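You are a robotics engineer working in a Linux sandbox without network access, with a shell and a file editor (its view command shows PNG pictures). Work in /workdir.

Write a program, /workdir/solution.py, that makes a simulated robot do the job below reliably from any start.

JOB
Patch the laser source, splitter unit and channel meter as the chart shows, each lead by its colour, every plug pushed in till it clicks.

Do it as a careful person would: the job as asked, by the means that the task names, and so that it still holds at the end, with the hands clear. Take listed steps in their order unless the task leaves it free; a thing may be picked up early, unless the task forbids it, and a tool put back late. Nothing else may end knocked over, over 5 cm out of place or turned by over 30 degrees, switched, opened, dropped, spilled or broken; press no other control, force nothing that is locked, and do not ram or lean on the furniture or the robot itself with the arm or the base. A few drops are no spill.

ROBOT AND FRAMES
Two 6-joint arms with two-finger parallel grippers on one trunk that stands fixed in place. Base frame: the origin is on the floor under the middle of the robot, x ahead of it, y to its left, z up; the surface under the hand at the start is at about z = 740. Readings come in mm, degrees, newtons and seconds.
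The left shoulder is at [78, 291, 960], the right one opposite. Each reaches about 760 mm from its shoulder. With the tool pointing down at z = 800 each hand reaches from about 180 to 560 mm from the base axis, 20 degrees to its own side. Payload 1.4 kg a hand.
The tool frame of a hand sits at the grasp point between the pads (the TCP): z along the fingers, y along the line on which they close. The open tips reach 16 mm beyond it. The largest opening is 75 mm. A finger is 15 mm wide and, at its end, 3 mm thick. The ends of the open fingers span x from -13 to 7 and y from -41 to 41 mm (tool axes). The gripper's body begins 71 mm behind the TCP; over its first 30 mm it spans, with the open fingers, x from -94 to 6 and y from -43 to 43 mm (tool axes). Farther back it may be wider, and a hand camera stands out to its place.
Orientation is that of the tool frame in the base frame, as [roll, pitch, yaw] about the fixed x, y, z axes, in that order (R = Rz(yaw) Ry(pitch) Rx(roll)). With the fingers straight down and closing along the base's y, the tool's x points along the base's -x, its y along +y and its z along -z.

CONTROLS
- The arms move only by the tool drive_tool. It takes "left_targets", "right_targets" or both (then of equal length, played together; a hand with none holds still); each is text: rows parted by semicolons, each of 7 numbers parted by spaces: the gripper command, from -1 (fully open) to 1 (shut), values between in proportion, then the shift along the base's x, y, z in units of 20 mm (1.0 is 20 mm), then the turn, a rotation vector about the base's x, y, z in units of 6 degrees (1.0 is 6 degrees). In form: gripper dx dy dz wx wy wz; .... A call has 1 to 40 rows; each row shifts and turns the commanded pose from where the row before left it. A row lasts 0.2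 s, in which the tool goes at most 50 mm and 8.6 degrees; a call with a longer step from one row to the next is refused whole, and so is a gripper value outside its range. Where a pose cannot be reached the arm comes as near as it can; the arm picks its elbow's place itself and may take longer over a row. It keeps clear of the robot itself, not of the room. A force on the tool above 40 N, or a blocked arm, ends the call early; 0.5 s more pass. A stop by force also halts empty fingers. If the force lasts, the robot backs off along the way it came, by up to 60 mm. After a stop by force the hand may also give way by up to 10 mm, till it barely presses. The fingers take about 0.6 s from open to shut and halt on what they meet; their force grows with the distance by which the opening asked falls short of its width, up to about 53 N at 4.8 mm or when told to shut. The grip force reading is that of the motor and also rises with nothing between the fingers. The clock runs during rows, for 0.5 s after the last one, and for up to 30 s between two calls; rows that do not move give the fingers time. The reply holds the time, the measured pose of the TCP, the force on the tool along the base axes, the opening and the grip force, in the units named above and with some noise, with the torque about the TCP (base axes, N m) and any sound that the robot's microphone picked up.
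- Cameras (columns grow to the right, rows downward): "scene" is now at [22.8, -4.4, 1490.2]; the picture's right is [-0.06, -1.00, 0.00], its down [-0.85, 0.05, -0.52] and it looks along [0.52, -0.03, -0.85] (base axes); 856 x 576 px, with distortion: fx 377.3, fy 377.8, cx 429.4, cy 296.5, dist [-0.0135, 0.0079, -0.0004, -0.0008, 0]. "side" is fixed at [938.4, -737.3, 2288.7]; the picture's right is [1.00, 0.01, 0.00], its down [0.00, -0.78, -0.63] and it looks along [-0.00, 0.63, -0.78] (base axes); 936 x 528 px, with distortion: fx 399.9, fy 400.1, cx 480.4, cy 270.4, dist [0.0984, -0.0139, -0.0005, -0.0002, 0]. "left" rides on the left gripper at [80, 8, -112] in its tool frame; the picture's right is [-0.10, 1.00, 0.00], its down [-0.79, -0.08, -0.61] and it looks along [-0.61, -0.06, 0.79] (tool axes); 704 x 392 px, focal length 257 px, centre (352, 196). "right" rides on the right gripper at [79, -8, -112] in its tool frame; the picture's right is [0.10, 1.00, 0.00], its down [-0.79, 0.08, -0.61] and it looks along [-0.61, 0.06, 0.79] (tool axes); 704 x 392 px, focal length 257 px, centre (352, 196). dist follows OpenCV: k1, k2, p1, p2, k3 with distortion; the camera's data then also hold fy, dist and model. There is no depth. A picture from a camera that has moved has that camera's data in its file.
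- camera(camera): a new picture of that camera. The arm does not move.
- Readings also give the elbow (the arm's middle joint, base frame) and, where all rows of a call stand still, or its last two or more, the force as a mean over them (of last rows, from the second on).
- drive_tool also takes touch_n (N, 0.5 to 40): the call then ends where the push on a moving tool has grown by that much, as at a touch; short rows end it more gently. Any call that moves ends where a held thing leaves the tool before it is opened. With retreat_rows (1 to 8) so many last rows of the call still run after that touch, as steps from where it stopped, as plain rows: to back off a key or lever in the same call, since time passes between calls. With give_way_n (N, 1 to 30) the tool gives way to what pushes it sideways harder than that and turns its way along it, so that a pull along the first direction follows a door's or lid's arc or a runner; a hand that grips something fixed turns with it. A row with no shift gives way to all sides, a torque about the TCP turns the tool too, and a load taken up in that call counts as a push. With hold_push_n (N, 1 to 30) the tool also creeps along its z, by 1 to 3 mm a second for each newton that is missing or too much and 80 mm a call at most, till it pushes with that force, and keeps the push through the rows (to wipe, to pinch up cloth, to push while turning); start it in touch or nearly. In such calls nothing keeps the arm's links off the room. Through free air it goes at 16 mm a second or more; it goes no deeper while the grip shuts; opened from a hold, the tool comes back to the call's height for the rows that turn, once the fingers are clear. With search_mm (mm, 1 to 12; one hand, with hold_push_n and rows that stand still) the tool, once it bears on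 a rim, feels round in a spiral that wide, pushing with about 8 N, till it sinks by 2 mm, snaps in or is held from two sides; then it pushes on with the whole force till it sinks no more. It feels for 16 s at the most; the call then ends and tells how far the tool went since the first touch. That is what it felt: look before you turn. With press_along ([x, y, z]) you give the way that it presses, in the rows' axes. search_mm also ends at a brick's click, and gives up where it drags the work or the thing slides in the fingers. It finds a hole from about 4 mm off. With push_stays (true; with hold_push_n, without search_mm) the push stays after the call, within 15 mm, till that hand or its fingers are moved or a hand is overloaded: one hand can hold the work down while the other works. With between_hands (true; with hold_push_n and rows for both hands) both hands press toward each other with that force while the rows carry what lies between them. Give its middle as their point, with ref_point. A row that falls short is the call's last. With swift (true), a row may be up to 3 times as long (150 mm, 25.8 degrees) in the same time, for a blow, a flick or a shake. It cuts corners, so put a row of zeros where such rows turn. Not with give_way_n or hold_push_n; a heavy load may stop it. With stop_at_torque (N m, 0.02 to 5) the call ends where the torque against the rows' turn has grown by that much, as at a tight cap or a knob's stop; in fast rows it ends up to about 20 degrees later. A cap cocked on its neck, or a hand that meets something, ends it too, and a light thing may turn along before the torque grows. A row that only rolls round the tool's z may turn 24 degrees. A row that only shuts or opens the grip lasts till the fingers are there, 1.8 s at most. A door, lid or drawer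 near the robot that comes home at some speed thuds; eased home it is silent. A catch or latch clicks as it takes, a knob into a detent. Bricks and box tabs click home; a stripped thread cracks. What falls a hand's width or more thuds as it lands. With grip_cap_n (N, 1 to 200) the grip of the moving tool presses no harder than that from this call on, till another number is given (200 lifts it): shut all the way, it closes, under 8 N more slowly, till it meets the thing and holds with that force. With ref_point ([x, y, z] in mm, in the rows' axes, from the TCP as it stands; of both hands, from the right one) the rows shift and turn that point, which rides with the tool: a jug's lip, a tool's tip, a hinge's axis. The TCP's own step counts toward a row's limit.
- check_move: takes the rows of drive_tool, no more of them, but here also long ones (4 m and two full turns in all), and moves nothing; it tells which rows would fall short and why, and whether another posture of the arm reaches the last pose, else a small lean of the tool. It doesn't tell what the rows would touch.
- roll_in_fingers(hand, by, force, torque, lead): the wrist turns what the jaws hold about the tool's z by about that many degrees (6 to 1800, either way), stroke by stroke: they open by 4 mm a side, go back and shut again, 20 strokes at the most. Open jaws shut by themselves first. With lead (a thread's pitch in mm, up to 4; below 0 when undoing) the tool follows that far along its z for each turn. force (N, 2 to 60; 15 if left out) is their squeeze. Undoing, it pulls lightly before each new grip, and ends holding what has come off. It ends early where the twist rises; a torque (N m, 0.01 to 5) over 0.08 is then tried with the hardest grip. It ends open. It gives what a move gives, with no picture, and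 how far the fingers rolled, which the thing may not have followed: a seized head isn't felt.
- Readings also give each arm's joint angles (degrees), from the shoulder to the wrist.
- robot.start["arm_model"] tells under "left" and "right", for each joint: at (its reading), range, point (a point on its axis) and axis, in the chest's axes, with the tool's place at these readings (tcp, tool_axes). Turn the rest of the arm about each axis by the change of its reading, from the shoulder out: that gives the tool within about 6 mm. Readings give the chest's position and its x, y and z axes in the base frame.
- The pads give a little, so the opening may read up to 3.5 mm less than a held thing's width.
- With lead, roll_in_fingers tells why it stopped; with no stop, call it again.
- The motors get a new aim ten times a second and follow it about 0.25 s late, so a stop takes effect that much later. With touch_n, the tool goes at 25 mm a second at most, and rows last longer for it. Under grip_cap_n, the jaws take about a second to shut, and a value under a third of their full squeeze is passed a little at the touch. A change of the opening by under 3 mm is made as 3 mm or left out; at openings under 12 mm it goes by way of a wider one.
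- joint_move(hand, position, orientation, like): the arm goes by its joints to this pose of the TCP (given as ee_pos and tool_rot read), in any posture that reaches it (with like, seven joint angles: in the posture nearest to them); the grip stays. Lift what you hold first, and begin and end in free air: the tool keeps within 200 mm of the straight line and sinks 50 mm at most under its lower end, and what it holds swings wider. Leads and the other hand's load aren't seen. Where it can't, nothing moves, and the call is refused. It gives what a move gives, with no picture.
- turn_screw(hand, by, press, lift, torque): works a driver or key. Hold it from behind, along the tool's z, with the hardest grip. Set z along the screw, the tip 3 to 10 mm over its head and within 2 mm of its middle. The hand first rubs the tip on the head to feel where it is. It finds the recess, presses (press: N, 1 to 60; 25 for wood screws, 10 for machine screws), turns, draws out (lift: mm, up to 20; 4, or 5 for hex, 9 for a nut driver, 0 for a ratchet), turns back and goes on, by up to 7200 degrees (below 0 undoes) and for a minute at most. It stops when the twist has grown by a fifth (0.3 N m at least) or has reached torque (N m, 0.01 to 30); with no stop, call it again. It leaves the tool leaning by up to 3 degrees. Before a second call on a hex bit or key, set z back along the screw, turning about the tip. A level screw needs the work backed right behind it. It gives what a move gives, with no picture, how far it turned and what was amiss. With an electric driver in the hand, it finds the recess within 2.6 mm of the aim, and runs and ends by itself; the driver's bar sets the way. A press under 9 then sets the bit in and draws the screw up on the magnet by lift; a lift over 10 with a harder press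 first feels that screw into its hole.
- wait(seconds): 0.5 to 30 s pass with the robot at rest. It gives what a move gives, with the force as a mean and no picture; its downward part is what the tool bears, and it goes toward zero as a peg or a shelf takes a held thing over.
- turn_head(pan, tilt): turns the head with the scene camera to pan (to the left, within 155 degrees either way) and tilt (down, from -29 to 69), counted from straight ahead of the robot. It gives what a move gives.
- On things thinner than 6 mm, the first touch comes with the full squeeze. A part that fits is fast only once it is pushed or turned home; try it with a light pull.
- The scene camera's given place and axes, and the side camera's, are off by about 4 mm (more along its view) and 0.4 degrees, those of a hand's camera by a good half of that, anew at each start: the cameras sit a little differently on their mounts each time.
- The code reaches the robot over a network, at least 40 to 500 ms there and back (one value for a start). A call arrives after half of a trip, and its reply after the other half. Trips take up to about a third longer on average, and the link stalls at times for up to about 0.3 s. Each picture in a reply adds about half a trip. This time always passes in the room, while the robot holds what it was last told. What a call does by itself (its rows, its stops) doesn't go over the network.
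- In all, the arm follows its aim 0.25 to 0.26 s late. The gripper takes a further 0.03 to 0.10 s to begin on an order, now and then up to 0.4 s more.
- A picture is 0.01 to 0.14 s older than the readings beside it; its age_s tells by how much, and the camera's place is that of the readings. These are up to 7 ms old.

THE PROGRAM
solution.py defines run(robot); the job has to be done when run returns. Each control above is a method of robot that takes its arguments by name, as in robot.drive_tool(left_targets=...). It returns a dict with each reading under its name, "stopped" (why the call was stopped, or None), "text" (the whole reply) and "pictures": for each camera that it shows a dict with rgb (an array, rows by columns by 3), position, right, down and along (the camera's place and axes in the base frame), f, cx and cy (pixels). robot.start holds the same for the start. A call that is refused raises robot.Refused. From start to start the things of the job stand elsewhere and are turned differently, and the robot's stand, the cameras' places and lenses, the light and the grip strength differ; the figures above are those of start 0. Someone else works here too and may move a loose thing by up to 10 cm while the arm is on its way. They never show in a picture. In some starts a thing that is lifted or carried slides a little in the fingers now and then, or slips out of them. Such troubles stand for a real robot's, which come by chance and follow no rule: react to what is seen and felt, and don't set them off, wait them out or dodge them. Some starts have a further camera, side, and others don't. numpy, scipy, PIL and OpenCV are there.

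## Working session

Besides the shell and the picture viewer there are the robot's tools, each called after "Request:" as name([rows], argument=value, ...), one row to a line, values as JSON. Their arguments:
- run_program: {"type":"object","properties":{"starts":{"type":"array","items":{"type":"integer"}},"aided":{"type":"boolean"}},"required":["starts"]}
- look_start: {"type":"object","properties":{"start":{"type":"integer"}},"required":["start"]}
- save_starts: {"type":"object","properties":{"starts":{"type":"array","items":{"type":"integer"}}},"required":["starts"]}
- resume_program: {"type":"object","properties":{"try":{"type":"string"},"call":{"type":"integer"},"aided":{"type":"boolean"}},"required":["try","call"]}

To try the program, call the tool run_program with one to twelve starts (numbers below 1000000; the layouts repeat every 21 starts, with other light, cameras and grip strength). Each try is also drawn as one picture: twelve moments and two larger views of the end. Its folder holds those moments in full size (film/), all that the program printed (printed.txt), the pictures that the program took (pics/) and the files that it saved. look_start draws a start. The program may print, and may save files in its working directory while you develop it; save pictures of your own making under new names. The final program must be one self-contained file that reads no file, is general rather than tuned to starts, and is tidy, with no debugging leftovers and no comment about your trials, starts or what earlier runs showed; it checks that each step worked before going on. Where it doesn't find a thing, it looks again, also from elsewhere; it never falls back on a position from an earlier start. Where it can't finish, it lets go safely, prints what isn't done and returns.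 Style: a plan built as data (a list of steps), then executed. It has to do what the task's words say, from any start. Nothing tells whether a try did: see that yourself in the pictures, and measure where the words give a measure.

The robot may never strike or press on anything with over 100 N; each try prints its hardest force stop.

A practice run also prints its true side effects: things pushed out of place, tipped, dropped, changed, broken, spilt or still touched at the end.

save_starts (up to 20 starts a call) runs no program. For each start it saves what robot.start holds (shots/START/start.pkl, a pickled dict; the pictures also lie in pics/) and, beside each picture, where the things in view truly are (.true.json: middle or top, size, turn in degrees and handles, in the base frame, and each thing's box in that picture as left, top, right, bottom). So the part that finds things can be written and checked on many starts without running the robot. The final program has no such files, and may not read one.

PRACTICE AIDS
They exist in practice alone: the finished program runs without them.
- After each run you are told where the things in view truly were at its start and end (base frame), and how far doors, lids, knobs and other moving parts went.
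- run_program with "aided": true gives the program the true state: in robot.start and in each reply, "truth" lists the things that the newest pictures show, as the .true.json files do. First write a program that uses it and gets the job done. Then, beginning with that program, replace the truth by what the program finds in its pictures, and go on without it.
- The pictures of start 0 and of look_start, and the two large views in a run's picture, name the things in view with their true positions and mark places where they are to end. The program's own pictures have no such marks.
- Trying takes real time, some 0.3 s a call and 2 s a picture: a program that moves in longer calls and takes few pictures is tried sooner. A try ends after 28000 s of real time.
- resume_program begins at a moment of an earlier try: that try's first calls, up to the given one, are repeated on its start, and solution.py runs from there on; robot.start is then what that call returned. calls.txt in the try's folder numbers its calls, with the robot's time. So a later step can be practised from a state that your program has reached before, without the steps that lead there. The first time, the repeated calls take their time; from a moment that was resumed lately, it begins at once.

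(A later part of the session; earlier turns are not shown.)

Request:
run_program(starts=[231,232,233,234,235,236,237,238,239,240,241,242], aided=false)

```text
start 231: the program ran to its end; ended at 1049 s after 789 calls; force stops 0; side effects: none; picture: runs/065_start231/film.png
truly, at the start (base frame, mm): red test lead middle [316.0, -101.0, 742.0]; red test plug middle [286.0, 126.0, 745.0], turned 7.0 degrees; red test plug middle [345.0, -327.0, 745.0], turned -173.0 degrees; yellow test lead middle [359.0, 3.0, 742.0]; yellow test plug middle [360.0, 231.0, 745.0], turned -1.0 degrees; yellow test plug middle [350.0, -225.0, 745.0], turned 179.0 degrees; blue test lead middle [351.0, 94.0, 743.0]; blue test plug middle [324.0, 320.0, 745.0], turned 7.0 degrees; blue test plug middle [381.0, -130.0, 745.0], turned -180.0 degrees; green test lead middle [462.0, 110.0, 742.0]; green test plug middle [499.0, 335.0, 745.0], turned -9.0 degrees; green test plug middle [425.0, -115.0, 745.0], turned 176.0 degrees; orange test lead middle [435.0, 103.0, 743.0]; orange test plug middle [386.0, 327.0, 745.0], turned 12.0 degrees; orange test plug middle [482.0, -121.0, 745.0], turned -170.0 degrees
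truly, at the end (base frame, mm): red test lead middle [377.0, -88.0, 760.0]; red test plug middle [488.0, -1.0, 782.0], turned -90.0 degrees; red test plug middle [488.0, -109.0, 782.0], turned -90.0 degrees; yellow test lead middle [408.0, 130.0, 759.0]; yellow test plug middle [488.0, 235.0, 782.0], turned -90.0 degrees; yellow test plug middle [488.0, 151.0, 782.0], turned -90.0 degrees; blue test lead middle [391.0, -1.0, 757.0]; blue test plug middle [488.0, 113.0, 782.0], turned -90.0 degrees; blue test plug middle [488.0, -147.0, 782.0], turned -90.0 degrees; green test lead middle [429.0, -43.0, 760.0]; green test plug middle [488.0, 37.0, 782.0], turned -90.0 degrees; green test plug middle [488.0, -185.0, 782.0], turned -90.0 degrees; orange test lead middle [414.0, 49.0, 758.0]; orange test plug middle [488.0, 75.0, 782.0], turned -90.0 degrees; orange test plug middle [488.0, -71.0, 782.0], turned -90.0 degrees; splice deck middle [360.0, -690.0, 746.0], turned -93.0 degrees
port D: the green plug lies on its narrow side
port D: the green plug lies on its broad side
All ten plugs are home.

start 232: the program ran to its end; ended at 1192 s after 842 calls; force stops 1, the hardest at 40 N; side effects: none; picture: runs/065_start232/film.png
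truly, at the start (base frame, mm): red test lead middle [318.0, -38.0, 742.0]; red test plug middle [313.0, 190.0, 745.0], turned 1.0 degrees; red test plug middle [324.0, -267.0, 745.0], turned -179.0 degrees; yellow test lead middle [362.0, 82.0, 743.0]; yellow test plug middle [356.0, 309.0, 745.0], turned 0.0 degrees; yellow test plug middle [359.0, -146.0, 745.0], turned 180.0 degrees; blue test lead middle [350.0, 101.0, 742.0]; blue test plug middle [321.0, 328.0, 745.0], turned 9.0 degrees; blue test plug middle [392.0, -123.0, 745.0], turned -171.0 degrees; green test lead middle [462.0, -28.0, 742.0]; green test plug middle [494.0, 192.0, 745.0], turned -1.0 degrees; green test plug middle [426.0, -249.0, 745.0], turned 174.0 degrees; orange test lead middle [461.0, 85.0, 743.0]; orange test plug middle [431.0, 311.0, 745.0], turned 7.0 degrees; orange test plug middle [491.0, -141.0, 745.0], turned -176.0 degrees
truly, at the end (base frame, mm): red test lead middle [372.0, -46.0, 759.0]; red test plug middle [488.0, -1.0, 782.0], turned -90.0 degrees; red test plug middle [488.0, -109.0, 782.0], turned -90.0 degrees; yellow test lead middle [399.0, 136.0, 759.0]; yellow test plug middle [488.0, 235.0, 782.0], turned -90.0 degrees; yellow test plug middle [488.0, 151.0, 782.0], turned -90.0 degrees; blue test lead middle [393.0, -10.0, 759.0]; blue test plug middle [488.0, 113.0, 782.0], turned -90.0 degrees; blue test plug middle [488.0, -147.0, 782.0], turned 90.0 degrees; green test lead middle [407.0, -35.0, 757.0]; green test plug middle [488.0, 37.0, 782.0], turned -90.0 degrees; green test plug middle [488.0, -185.0, 782.0], turned -90.0 degrees; orange test lead middle [420.0, 49.0, 761.0]; orange test plug middle [488.0, 75.0, 782.0], turned -90.0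 degrees; orange test plug middle [488.0, -71.0, 782.0], turned -90.0 degrees; splice deck middle [360.0, -690.0, 746.0], turned -93.0 degrees
port C: the blue plug lies on its narrow side
port B: the red plug lies on its narrow side
port B: the red plug lies on its broad side
port B: the right arm stopped: right hand out of reach, approached as far as the arm can
patch: the right arm stopped: right hand out of reach, approached as far as the arm can
All ten plugs are home.

start 233: the program ran to its end; ended at 901 s after 561 calls; force stops 0; side effects: none; picture: runs/065_start233/film.png
truly, at the start (base frame, mm): red test lead middle [323.0, -50.0, 742.0]; red test plug middle [320.0, 179.0, 745.0], turned 1.0 degrees; red test plug middle [327.0, -278.0, 745.0], turned -179.0 degrees; yellow test lead middle [392.0, 135.0, 742.0]; yellow test plug middle [383.0, 363.0, 745.0], turned 2.0 degrees; yellow test plug middle [400.0, -93.0, 745.0], turned -178.0 degrees; blue test lead middle [361.0, 40.0, 742.0]; blue test plug middle [362.0, 269.0, 745.0], turned 0.0 degrees; blue test plug middle [360.0, -189.0, 745.0], turned 180.0 degrees; green test lead middle [471.0, -63.0, 742.0]; green test plug middle [482.0, 165.0, 745.0], turned -3.0 degrees; green test plug middle [461.0, -291.0, 745.0], turned 177.0 degrees; orange test lead middle [457.0, 107.0, 742.0]; orange test plug middle [458.0, 335.0, 745.0], turned 0.0 degrees; orange test plug middle [453.0, -121.0, 747.0], turned 177.0 degrees; splice deck middle [360.0, -690.0, 746.0], turned -93.0 degrees
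truly, at the end (base frame, mm): red test lead middle [370.0, -51.0, 760.0]; red test plug middle [488.0, -1.0, 782.0], turned -90.0 degrees; red test plug middle [488.0, -109.0, 782.0], turned -90.0 degrees; yellow test lead middle [377.0, 166.0, 759.0]; yellow test plug middle [488.0, 235.0, 782.0], turned -90.0 degrees; yellow test plug middle [488.0, 151.0, 782.0], turned -90.0 degrees; blue test lead middle [386.0, -8.0, 758.0]; blue test plug middle [488.0, 113.0, 782.0], turned -90.0 degrees; blue test plug middle [488.0, -147.0, 782.0], turned -90.0 degrees; green test lead middle [389.0, -79.0, 757.0]; green test plug middle [488.0, 37.0, 782.0], turned -90.0 degrees; green test plug middle [488.0, -185.0, 782.0], turned -90.0 degrees; orange test lead middle [388.0, 44.0, 758.0]; orange test plug middle [488.0, 75.0, 782.0], turned -90.0 degrees; orange test plug middle [488.0, -71.0, 782.0], turned -90.0 degrees; splice deck middle [360.0, -690.0, 746.0], turned -93.0 degrees
All ten plugs are home.

start 234: the program ran to its end; ended at 1045 s after 824 calls; force stops 0; side effects: none; picture: runs/065_start234/film.png
truly, at the start (base frame, mm): red test lead middle [298.0, -13.0, 742.0]; red test plug middle [284.0, 216.0, 745.0], turned 3.0 degrees; red test plug middle [311.0, -241.0, 745.0], turned -177.0 degrees; yellow test lead middle [353.0, 8.0, 742.0]; yellow test plug middle [360.0, 237.0, 745.0], turned -2.0 degrees; yellow test plug middle [346.0, -220.0, 745.0], turned 178.0 degrees; blue test lead middle [439.0, -109.0, 742.0]; blue test plug middle [409.0, 117.0, 748.0], turned 6.0 degrees; blue test plug middle [472.0, -335.0, 745.0], turned -171.0 degrees; green test lead middle [395.0, -19.0, 742.0]; green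 test plug middle [406.0, 208.0, 745.0], turned -2.0 degrees; green test plug middle [388.0, -246.0, 745.0], turned 178.0 degrees; orange test lead middle [402.0, 62.0, 744.0]; orange test plug middle [416.0, 287.0, 745.0], turned -2.0 degrees; orange test plug middle [401.0, -162.0, 745.0], turned 180.0 degrees
truly, at the end (base frame, mm): red test lead middle [373.0, -60.0, 760.0]; red test plug middle [488.0, -1.0, 782.0], turned -90.0 degrees; red test plug middle [488.0, -109.0, 782.0], turned -90.0 degrees; yellow test lead middle [378.0, 156.0, 759.0]; yellow test plug middle [488.0, 235.0, 782.0], turned -90.0 degrees; yellow test plug middle [488.0, 151.0, 782.0], turned -90.0 degrees; blue test lead middle [419.0, -48.0, 757.0]; blue test plug middle [488.0, 113.0, 782.0], turned -90.0 degrees; blue test plug middle [488.0, -147.0, 782.0], turned -90.0 degrees; green test lead middle [390.0, -51.0, 757.0]; green test plug middle [488.0, 37.0, 782.0], turned -90.0 degrees; green test plug middle [488.0, -185.0, 782.0], turned -90.0 degrees; orange test lead middle [409.0, 38.0, 757.0]; orange test plug middle [488.0, 75.0, 782.0], turned -90.0 degrees; orange test plug middle [488.0, -71.0, 782.0], turned -90.0 degrees; splice deck middle [360.0, -690.0, 746.0], turned -93.0 degrees
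port OUT: the yellow plug lies on its narrow side
port OUT: the yellow plug lies on its broad side
port B: the red plug lies on its narrow side
port B: the red plug lies on its broad side
All ten plugs are home.

start 235: the program ran to its end; ended at 1019 s after 703 calls; force stops 0; side effects: none; picture: runs/065_start235/film.png
truly, at the start (base frame, mm): red test lead middle [327.0, 4.0, 742.0]; red test plug middle [271.0, 225.0, 745.0], turned 14.0 degrees; red test plug middle [383.0, -218.0, 745.0], turned -166.0 degrees; yellow test lead middle [270.0, 170.0, 742.0]; yellow test plug middle [294.0, 397.0, 745.0], turned -6.0 degrees; yellow test plug middle [245.0, -58.0, 745.0], turned 174.0 degrees; blue test lead middle [438.0, 34.0, 743.0]; blue test plug middle [423.0, 261.0, 745.0], turned 1.0 degrees; blue test plug middle [449.0, -193.0, 745.0], turned -177.0 degrees; green test lead middle [444.0, 249.0, 742.0]; green test plug middle [463.0, 476.0, 745.0], turned -4.0 degrees; green test plug middle [427.0, 22.0, 745.0], turned 178.0 degrees; orange test lead middle [389.0, 166.0, 742.0]; orange test plug middle [368.0, 393.0, 745.0], turned 5.0 degrees; orange test plug middle [410.0, -62.0, 745.0], turned -175.0 degrees; splice deck middle [310.0, -590.0, 746.0], turned -93.0 degrees
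truly, at the end (base frame, mm): red test lead middle [331.0, 11.0, 759.0]; red test plug middle [438.0, 99.0, 782.0], turned -90.0 degrees; red test plug middle [438.0, -9.0, 782.0], turned -90.0 degrees; yellow test lead middle [341.0, 241.0, 760.0]; yellow test plug middle [438.0, 335.0, 782.0], turned -90.0 degrees; yellow test plug middle [438.0, 251.0, 782.0], turned -90.0 degrees; blue test lead middle [374.0, 55.0, 756.0]; blue test plug middle [438.0, 213.0, 782.0], turned -90.0 degrees; blue test plug middle [438.0, -47.0, 782.0], turned -90.0 degrees; green test lead middle [380.0, 60.0, 759.0]; green test plug middle [438.0, 137.0, 782.0], turned -90.0 degrees; green test plug middle [438.0, -85.0, 782.0], turned 90.0 degrees; orange test lead middle [373.0, 139.0, 754.0]; orange test plug middle [438.0, 175.0, 782.0], turned -90.0 degrees; orange test plug middle [438.0, 29.0, 782.0], turned -90.0 degrees; splice deck middle [310.0, -590.0, 746.0], turned -93.0 degrees
port D: the green plug lies on its narrow side
All ten plugs are home.

start 236: the program ran to its end; ended at 1387 s after 846 calls; force stops 0; side effects: none; picture: runs/065_start236/film.png
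truly, at the start (base frame, mm): red test lead middle [294.0, -61.0, 742.0]; red test plug middle [289.0, 167.0, 745.0], turned 1.0 degrees; red test plug middle [300.0, -290.0, 745.0], turned -179.0 degrees; yellow test lead middle [361.0, 111.0, 742.0]; yellow test plug middle [384.0, 338.0, 745.0], turned -6.0 degrees; yellow test plug middle [339.0, -117.0, 745.0], turned 174.0 degrees; blue test lead middle [396.0, -64.0, 742.0]; blue test plug middle [413.0, 160.0, 745.0], turned -23.0 degrees; blue test plug middle [416.0, -291.0, 745.0], turned -175.0 degrees; green test lead middle [507.0, 126.0, 742.0]; green test plug middle [523.0, 354.0, 745.0], turned -4.0 degrees; green test plug middle [489.0, -101.0, 745.0], turned 175.0 degrees; orange test lead middle [504.0, -46.0, 742.0]; orange test plug middle [499.0, 182.0, 745.0], turned 5.0 degrees; orange test plug middle [497.0, -275.0, 745.0], turned 178.0 degrees
truly, at the end (base frame, mm): red test lead middle [371.0, -61.0, 761.0]; red test plug middle [488.0, -1.0, 782.0], turned -90.0 degrees; red test plug middle [488.0, -109.0, 782.0], turned -90.0 degrees; yellow test lead middle [380.0, 170.0, 777.0]; yellow test plug middle [488.0, 235.0, 782.0], turned -90.0 degrees; yellow test plug middle [488.0, 151.0, 782.0], turned -90.0 degrees; blue test lead middle [389.0, -30.0, 759.0]; blue test plug middle [488.0, 113.0, 782.0], turned -90.0 degrees; blue test plug middle [488.0, -147.0, 782.0], turned -90.0 degrees; green test lead middle [421.0, -49.0, 759.0]; green test plug middle [488.0, 37.0, 782.0], turned -90.0 degrees; green test plug middle [488.0, -185.0, 782.0], turned -90.0 degrees; orange test lead middle [424.0, -48.0, 758.0]; orange test plug middle [488.0, 75.0, 782.0], turned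 -90.0 degrees; orange test plug middle [488.0, -71.0, 783.0], turned -90.0 degrees; splice deck middle [360.0, -690.0, 746.0], turned -93.0 degrees
port D: the green plug lies on its narrow side
port OUT: the yellow plug lies on its narrow side
All ten plugs are home.

start 237: the program ran to its end; ended at 1040 s after 832 calls; force stops 0; side effects: none; picture: runs/065_start237/film.png
truly, at the start (base frame, mm): red test lead middle [241.0, -12.0, 742.0]; red test plug middle [247.0, 217.0, 745.0], turned -2.0 degrees; red test plug middle [234.0, -240.0, 745.0], turned 178.0 degrees; yellow test lead middle [286.0, -64.0, 743.0]; yellow test plug middle [297.0, 162.0, 745.0], turned -5.0 degrees; yellow test plug middle [266.0, -290.0, 745.0], turned 176.0 degrees; blue test lead middle [288.0, 28.0, 743.0]; blue test plug middle [287.0, 254.0, 745.0], turned 1.0 degrees; blue test plug middle [295.0, -196.0, 745.0], turned 177.0 degrees; green test lead middle [429.0, -69.0, 742.0]; green test plug middle [443.0, 159.0, 745.0], turned -4.0 degrees; green test plug middle [414.0, -297.0, 745.0], turned 176.0 degrees; orange test lead middle [393.0, 100.0, 742.0]; orange test plug middle [353.0, 326.0, 745.0], turned 10.0 degrees; orange test plug middle [432.0, -125.0, 745.0], turned -170.0 degrees
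truly, at the end (base frame, mm): red test lead middle [321.0, -46.0, 760.0]; red test plug middle [438.0, -1.0, 782.0], turned -90.0 degrees; red test plug middle [438.0, -109.0, 782.0], turned -90.0 degrees; yellow test lead middle [373.0, 125.0, 768.0]; yellow test plug middle [438.0, 151.0, 782.0], turned -90.0 degrees; yellow test plug middle [438.0, 235.0, 782.0], turned -90.0 degrees; blue test lead middle [349.0, -11.0, 756.0]; blue test plug middle [438.0, 113.0, 782.0], turned -90.0 degrees; blue test plug middle [438.0, -147.0, 782.0], turned -90.0 degrees; green test lead middle [338.0, -89.0, 756.0]; green test plug middle [438.0, 37.0, 782.0], turned -90.0 degrees; green test plug middle [438.0, -185.0, 782.0], turned -90.0 degrees; orange test lead middle [359.0, 55.0, 760.0]; orange test plug middle [438.0, 75.0, 782.0], turned -90.0 degrees; orange test plug middle [438.0, -71.0, 782.0], turned -90.0 degrees; splice deck middle [310.0, -690.0, 746.0], turned -93.0 degrees
port B: the red plug lies on its narrow side
All ten plugs are home.

start 238: the program ran to its end; ended at 1205 s after 796 calls; force stops 1, the hardest at 40 N; side effects: none; picture: runs/065_start238/film.png
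truly, at the start (base frame, mm): red test lead middle [283.0, 41.0, 742.0]; red test plug middle [286.0, 269.0, 745.0], turned -1.0 degrees; red test plug middle [280.0, -188.0, 745.0], turned 179.0 degrees; yellow test lead middle [404.0, 95.0, 743.0]; yellow test plug middle [456.0, 316.0, 745.0], turned -11.0 degrees; yellow test plug middle [348.0, -126.0, 745.0], turned 169.0 degrees; blue test lead middle [352.0, 144.0, 743.0]; blue test plug middle [311.0, 368.0, 745.0], turned 11.0 degrees; blue test plug middle [395.0, -79.0, 745.0], turned -172.0 degrees; green test lead middle [434.0, 133.0, 742.0]; green test plug middle [389.0, 357.0, 745.0], turned 11.0 degrees; green test plug middle [476.0, -91.0, 745.0], turned -171.0 degrees; orange test lead middle [496.0, -67.0, 742.0]; orange test plug middle [511.0, 161.0, 745.0], turned -4.0 degrees; orange test plug middle [481.0, -295.0, 745.0], turned 176.0 degrees
truly, at the end (base frame, mm): red test lead middle [379.0, -18.0, 760.0]; red test plug middle [488.0, -1.0, 782.0], turned -90.0 degrees; red test plug middle [488.0, -109.0, 782.0], turned -90.0 degrees; yellow test lead middle [416.0, 133.0, 754.0]; yellow test plug middle [488.0, 235.0, 782.0], turned -90.0 degrees; yellow test plug middle [488.0, 151.0, 782.0], turned -90.0 degrees; blue test lead middle [400.0, 1.0, 758.0]; blue test plug middle [488.0, 113.0, 782.0], turned -90.0 degrees; blue test plug middle [488.0, -147.0, 782.0], turned -90.0 degrees; green test lead middle [413.0, -36.0, 760.0]; green test plug middle [488.0, 37.0, 782.0], turned -90.0 degrees; green test plug middle [488.0, -185.0, 782.0], turned -90.0 degrees; orange test lead middle [410.0, -56.0, 760.0]; orange test plug middle [488.0, 75.0, 782.0], turned -90.0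 degrees; orange test plug middle [488.0, -71.0, 783.0], turned -90.0 degrees; splice deck middle [360.0, -690.0, 746.0], turned -93.0 degrees
port D: the grip on the green plug is 13.4 mm wide
port D: the grip on the green plug is 13.3 mm wide
port OUT: the yellow plug lies on its narrow side
port OUT: the offered yellow plug does not show
All ten plugs are home.

start 239: the program ran to its end; ended at 1243 s after 715 calls; force stops 0; side effects: none; picture: runs/065_start239/film.png
truly, at the start (base frame, mm): red test lead middle [314.0, -98.0, 742.0]; red test plug middle [334.0, 130.0, 745.0], turned -5.0 degrees; red test plug middle [294.0, -325.0, 745.0], turned 175.0 degrees; yellow test lead middle [353.0, 82.0, 742.0]; yellow test plug middle [362.0, 311.0, 745.0], turned -2.0 degrees; yellow test plug middle [345.0, -146.0, 745.0], turned 178.0 degrees; blue test lead middle [461.0, -45.0, 742.0]; blue test plug middle [500.0, 181.0, 745.0], turned -10.0 degrees; blue test plug middle [421.0, -270.0, 745.0], turned 170.0 degrees; green test lead middle [415.0, 155.0, 742.0]; green test plug middle [414.0, 384.0, 745.0], turned 0.0 degrees; green test plug middle [417.0, -73.0, 745.0], turned -180.0 degrees; orange test lead middle [449.0, 69.0, 743.0]; orange test plug middle [445.0, 298.0, 745.0], turned 1.0 degrees; orange test plug middle [453.0, -159.0, 745.0], turned -180.0 degrees
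truly, at the end (base frame, mm): red test lead middle [377.0, -84.0, 758.0]; red test plug middle [488.0, -1.0, 782.0], turned -90.0 degrees; red test plug middle [488.0, -109.0, 782.0], turned -90.0 degrees; yellow test lead middle [429.0, 111.0, 773.0]; yellow test plug middle [488.0, 235.0, 782.0], turned -90.0 degrees; yellow test plug middle [488.0, 151.0, 782.0], turned -90.0 degrees; blue test lead middle [433.0, -9.0, 772.0]; blue test plug middle [488.0, -147.0, 782.0], turned -91.0 degrees; blue test plug middle [488.0, 113.0, 782.0], turned -90.0 degrees; green test lead middle [413.0, -36.0, 758.0]; green test plug middle [488.0, 37.0, 782.0], turned -90.0 degrees; green test plug middle [488.0, -185.0, 782.0], turned -90.0 degrees; orange test lead middle [424.0, 58.0, 762.0]; orange test plug middle [488.0, 75.0, 782.0], turned -90.0 degrees; orange test plug middle [488.0, -71.0, 782.0], turned -90.0 degrees; splice deck middle [360.0, -690.0, 746.0], turned -93.0 degrees
All ten plugs are home.

start 240: the program ran to its end; ended at 979 s after 634 calls; force stops 0; side effects: none; picture: runs/065_start240/film.png
truly, at the start (base frame, mm): red test lead middle [313.0, -97.0, 742.0]; red test plug middle [287.0, 130.0, 745.0], turned 7.0 degrees; red test plug middle [340.0, -324.0, 745.0], turned -173.0 degrees; yellow test lead middle [262.0, 99.0, 742.0]; yellow test plug middle [286.0, 326.0, 745.0], turned -6.0 degrees; yellow test plug middle [238.0, -128.0, 745.0], turned 174.0 degrees; blue test lead middle [332.0, 41.0, 742.0]; blue test plug middle [341.0, 269.0, 745.0], turned -3.0 degrees; blue test plug middle [326.0, -188.0, 746.0], turned 178.0 degrees; green test lead middle [360.0, 133.0, 742.0]; green test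 plug middle [363.0, 361.0, 745.0], turned -1.0 degrees; green test plug middle [358.0, -96.0, 745.0], turned 179.0 degrees; orange test lead middle [390.0, -34.0, 742.0]; orange test plug middle [408.0, 194.0, 745.0], turned -5.0 degrees; orange test plug middle [372.0, -262.0, 745.0], turned 175.0 degrees
truly, at the end (base frame, mm): red test lead middle [335.0, -77.0, 758.0]; red test plug middle [438.0, -1.0, 782.0], turned -90.0 degrees; red test plug middle [438.0, -109.0, 782.0], turned -90.0 degrees; yellow test lead middle [328.0, 158.0, 760.0]; yellow test plug middle [438.0, 235.0, 782.0], turned -90.0 degrees; yellow test plug middle [438.0, 151.0, 782.0], turned -90.0 degrees; blue test lead middle [345.0, -8.0, 760.0]; blue test plug middle [438.0, 113.0, 782.0], turned -90.0 degrees; blue test plug middle [438.0, -147.0, 782.0], turned -90.0 degrees; green test lead middle [332.0, -65.0, 756.0]; green test plug middle [438.0, 37.0, 782.0], turned -90.0 degrees; green test plug middle [438.0, -185.0, 782.0], turned -90.0 degrees; orange test lead middle [382.0, -32.0, 759.0]; orange test plug middle [438.0, 75.0, 782.0], turned 90.0 degrees; orange test plug middle [438.0, -71.0, 782.0], turned -90.0 degrees; splice deck middle [310.0, -690.0, 746.0], turned -93.0 degrees
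port 2: the orange plug lies on its narrow side
All ten plugs are home.

start 241: the program ran to its end; ended at 1313 s after 763 calls; force stops 0; side effects: none; picture: runs/065_start241/film.png
truly, at the start (base frame, mm): red test lead middle [279.0, -78.0, 742.0]; red test plug middle [244.0, 148.0, 745.0], turned 9.0 degrees; red test plug middle [314.0, -303.0, 745.0], turned -171.0 degrees; yellow test lead middle [275.0, -49.0, 742.0]; yellow test plug middle [305.0, 178.0, 745.0], turned -8.0 degrees; yellow test plug middle [245.0, -275.0, 745.0], turned 172.0 degrees; blue test lead middle [463.0, -112.0, 742.0]; blue test plug middle [440.0, 115.0, 745.0], turned 3.0 degrees; blue test plug middle [487.0, -339.0, 745.0], turned -174.0 degrees; green test lead middle [428.0, 149.0, 743.0]; green test plug middle [394.0, 370.0, 745.0], turned 22.0 degrees; green test plug middle [432.0, -78.0, 745.0], turned -176.0 degrees; orange test lead middle [422.0, 53.0, 742.0]; orange test plug middle [454.0, 275.0, 745.0], turned -9.0 degrees; orange test plug middle [386.0, -167.0, 745.0], turned 174.0 degrees
truly, at the end (base frame, mm): red test lead middle [324.0, -70.0, 759.0]; red test plug middle [438.0, -1.0, 782.0], turned -90.0 degrees; red test plug middle [438.0, -109.0, 782.0], turned -90.0 degrees; yellow test lead middle [323.0, 169.0, 758.0]; yellow test plug middle [438.0, 235.0, 782.0], turned -90.0 degrees; yellow test plug middle [438.0, 151.0, 782.0], turned -90.0 degrees; blue test lead middle [364.0, -45.0, 756.0]; blue test plug middle [438.0, 113.0, 782.0], turned -90.0 degrees; blue test plug middle [438.0, -147.0, 782.0], turned -90.0 degrees; green test lead middle [356.0, -36.0, 757.0]; green test plug middle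 [438.0, 37.0, 782.0], turned -90.0 degrees; green test plug middle [438.0, -185.0, 782.0], turned -90.0 degrees; orange test lead middle [326.0, 23.0, 755.0]; orange test plug middle [438.0, 75.0, 782.0], turned -90.0 degrees; orange test plug middle [438.0, -71.0, 782.0], turned -90.0 degrees; splice deck middle [310.0, -690.0, 746.0], turned -93.0 degrees
port 2: the fingers do not come down beside the orange plug
All ten plugs are home.

start 242: the program ran to its end; ended at 1299 s after 838 calls; force stops 0; side effects: none; picture: runs/065_start242/film.png
truly, at the start (base frame, mm): red test lead middle [337.0, -79.0, 742.0]; red test plug middle [287.0, 144.0, 745.0], turned 12.0 degrees; red test plug middle [387.0, -301.0, 745.0], turned -171.0 degrees; yellow test lead middle [334.0, 121.0, 742.0]; yellow test plug middle [315.0, 349.0, 745.0], turned 5.0 degrees; yellow test plug middle [353.0, -106.0, 745.0], turned -175.0 degrees; blue test lead middle [383.0, -1.0, 742.0]; blue test plug middle [392.0, 227.0, 745.0], turned -3.0 degrees; blue test plug middle [320.0, -207.0, 745.0], turned 131.0 degrees; green test lead middle [462.0, 134.0, 742.0]; green test plug middle [505.0, 359.0, 745.0], turned -11.0 degrees; green test plug middle [419.0, -90.0, 745.0], turned 169.0 degrees; orange test lead middle [516.0, -38.0, 742.0]; orange test plug middle [510.0, 191.0, 745.0], turned 1.0 degrees; orange test plug middle [522.0, -266.0, 745.0], turned -179.0 degrees
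truly, at the end (base frame, mm): red test lead middle [375.0, -74.0, 759.0]; red test plug middle [488.0, -1.0, 782.0], turned -90.0 degrees; red test plug middle [488.0, -109.0, 782.0], turned -90.0 degrees; yellow test lead middle [391.0, 145.0, 761.0]; yellow test plug middle [488.0, 235.0, 782.0], turned -90.0 degrees; yellow test plug middle [488.0, 151.0, 782.0], turned -90.0 degrees; blue test lead middle [393.0, -31.0, 757.0]; blue test plug middle [488.0, 113.0, 782.0], turned -90.0 degrees; blue test plug middle [488.0, -147.0, 782.0], turned -90.0 degrees; green test lead middle [429.0, -26.0, 765.0]; green test plug middle [488.0, 37.0, 782.0], turned -90.0 degrees; green test plug middle [488.0, -185.0, 782.0], turned 90.0 degrees; orange test lead middle [406.0, -41.0, 760.0]; orange test plug middle [488.0, 75.0, 782.0], turned -90.0 degrees; orange test plug middle [488.0, -71.0, 782.0], turned 90.0 degrees; splice deck middle [360.0, -690.0, 746.0], turned -93.0 degrees
port 2: a taut lead holds the orange plug back
port 2: the orange plug lies on its narrow side
port D: the green plug lies on its narrow side
All ten plugs are home.
```

```bash
cd /workdir; cmp solution.py sol_065.py && cmp solution.py runs/065_start242/solution.py && echo "solution.py is the tested file"; grep -n -E "open\(|pickle|truth|LOG|sys\.|import " solution.py; for s in 232 238; do echo == $s; awk 'NF>4' runs/065_start$s/calls.txt | head; python3 - <<E
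c=[l.split() for l in open('runs/065_start$s/calls.txt')]
print(''.join({'camera':'c','drive_tool':'d','joint_move':'J'}.get(x[3],'?') for x in c))
E
done
```

```text
solution.py is the tested file
13:import copy
14:from collections import Counter, namedtuple
15:from contextlib import suppress
16:from functools import lru_cache
17:from itertools import product
19:import cv2
20:import numpy as np
21:from scipy.spatial.transform import Rotation
== 232
ddcdcdcdcdcdcdcdcdcddcdcdcdcdcdcdcdcdcdcddcdcdcddcddddddddcdddddddddddcdcdddcddcdddddddcddddddddddddcddcdddddcddddddcdddddddddddddddcddcdcddddcdcddddcddcdcdcdcddddcdcddddddddddJdcddJdcddcddddcddcddddddddcddcdcdcddddcdcddddddcddcdcdcddddcdcddddddddcdcddcdddddcddcddddddcddcdcddddcdcddddddcddcdcdcddddcdcddddddddcdddcddcddddddcdddddcddcdddddcddddddddddddddcddcddddcdddcddcdddddddddccdddddcddddcddcdcddddcdcdddddddddJdcddJdcddcddddcddcddddddcddcdcddddcdcddddcddcdcdcdcddddcdcdddddddddJdcdcddcdddddcddcddddddcddcdcddddcdcddddddddcddJdcddcdddddcddcdddddcddcdcdcddddcdcdddddddddJdcdcddcddddcddcddddddcddcdcdcddddcdcddddddddcddJdcddcddddcddcdddddcddcdcdcddddcdcddddcddcdcddddcdcddddddddcdcddcddddcdddddcddddddcddcddddcddddddddddddddcddcdddddcddddddcddcddddJdcddJdcdcdddcdcddcdddddcdddddddddddcddcddddcddcddddddcddcdcdcdcddddcdcddddddddcdddcdcdddcddd
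== 238
ddcdcdcdcdcdcdcdcdcddcdcdcdcdcdcdcdcdcdcddcdcdcdddcddcddddcdddddddddddddddddddcdcddcddddddddcddddddddddddcddcdcddcdddddcddcddddddcddcdcdcddddcdcdddddddddJdcdcddcdddddcdddddddddddcddcdddddcdddddddddddcddcddddcdddddddcdddddcddcdddddcddddddddddddcddcdddcdddddcddcddddcddcdddddcddcdcddddcdcdddddddddddJdcdcddcddddcddcdddddcddcdcddddcdcdddddddddcdJdJdcddcddddcddcdddddddcddcdcdcdcddddcdcdddddddddJdcdcddcdddddcddcdddddcddcdcdcddddcdcdddddddddcdJdcddcdddddcddcddddddddcddcdcddddcdcddddddddJdcdcddcddddcddcdddddddcddcdcddddcdcdddddddddJdcddJdcddcddddcddcddddddcddcdcddddcdcdddddddcdddcddcddddcdddddddcdddddcddcdddddcdddddddddddddddcddcddddddcdddddcddddddcddddcddcdddddddddddddddcddcddddcddddddcddcddddddddccdddddcddddcddcdcddddcdcddddddddcdddcddcdddddcddcdddddddcddcdcdcddddcdcdddddddddJdcddJdcdcdddcddd
```

View /workdir/runs/065_start232/film.png

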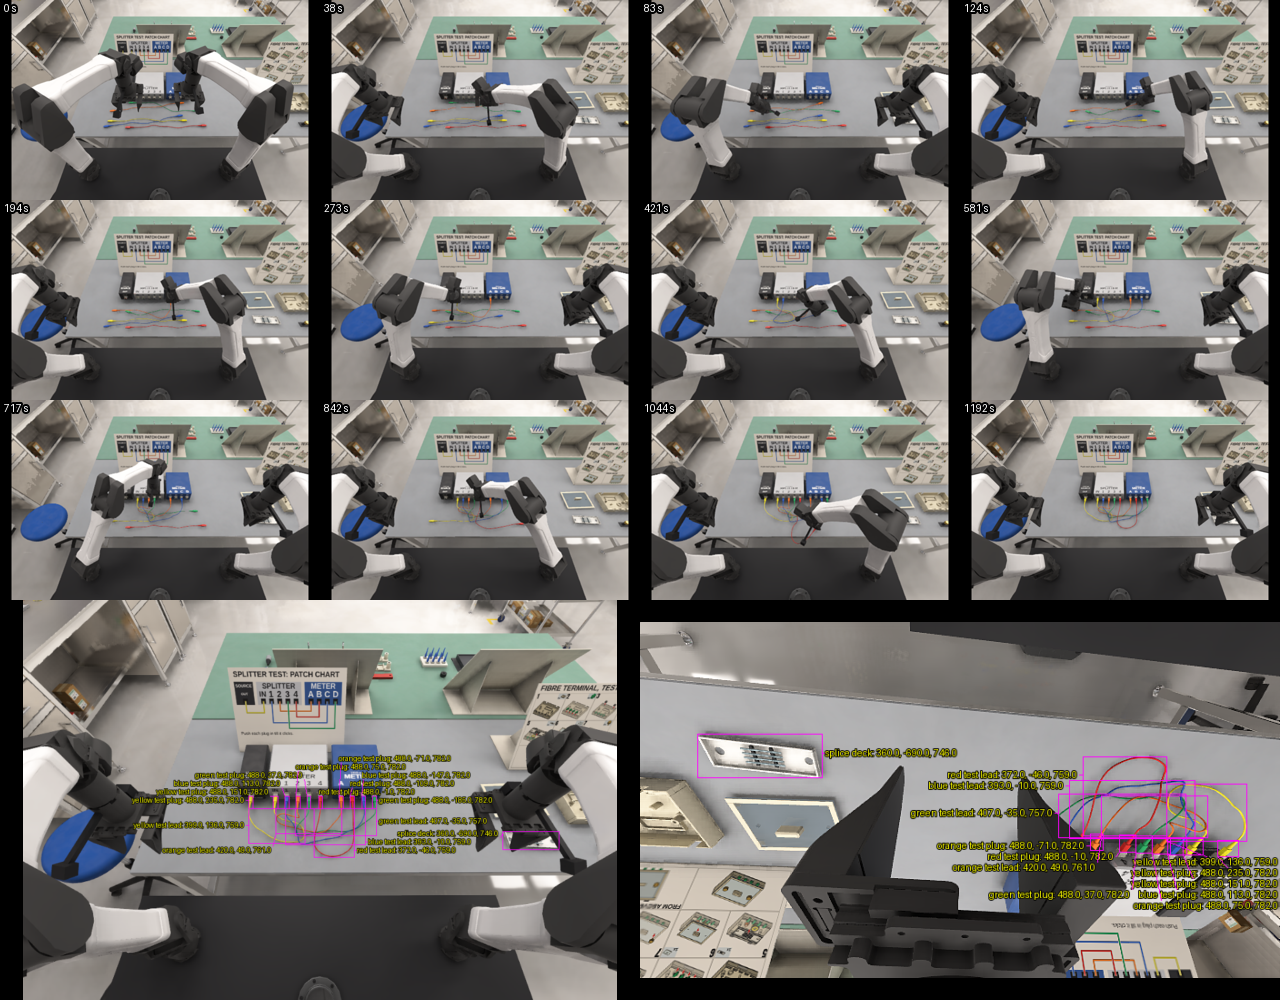

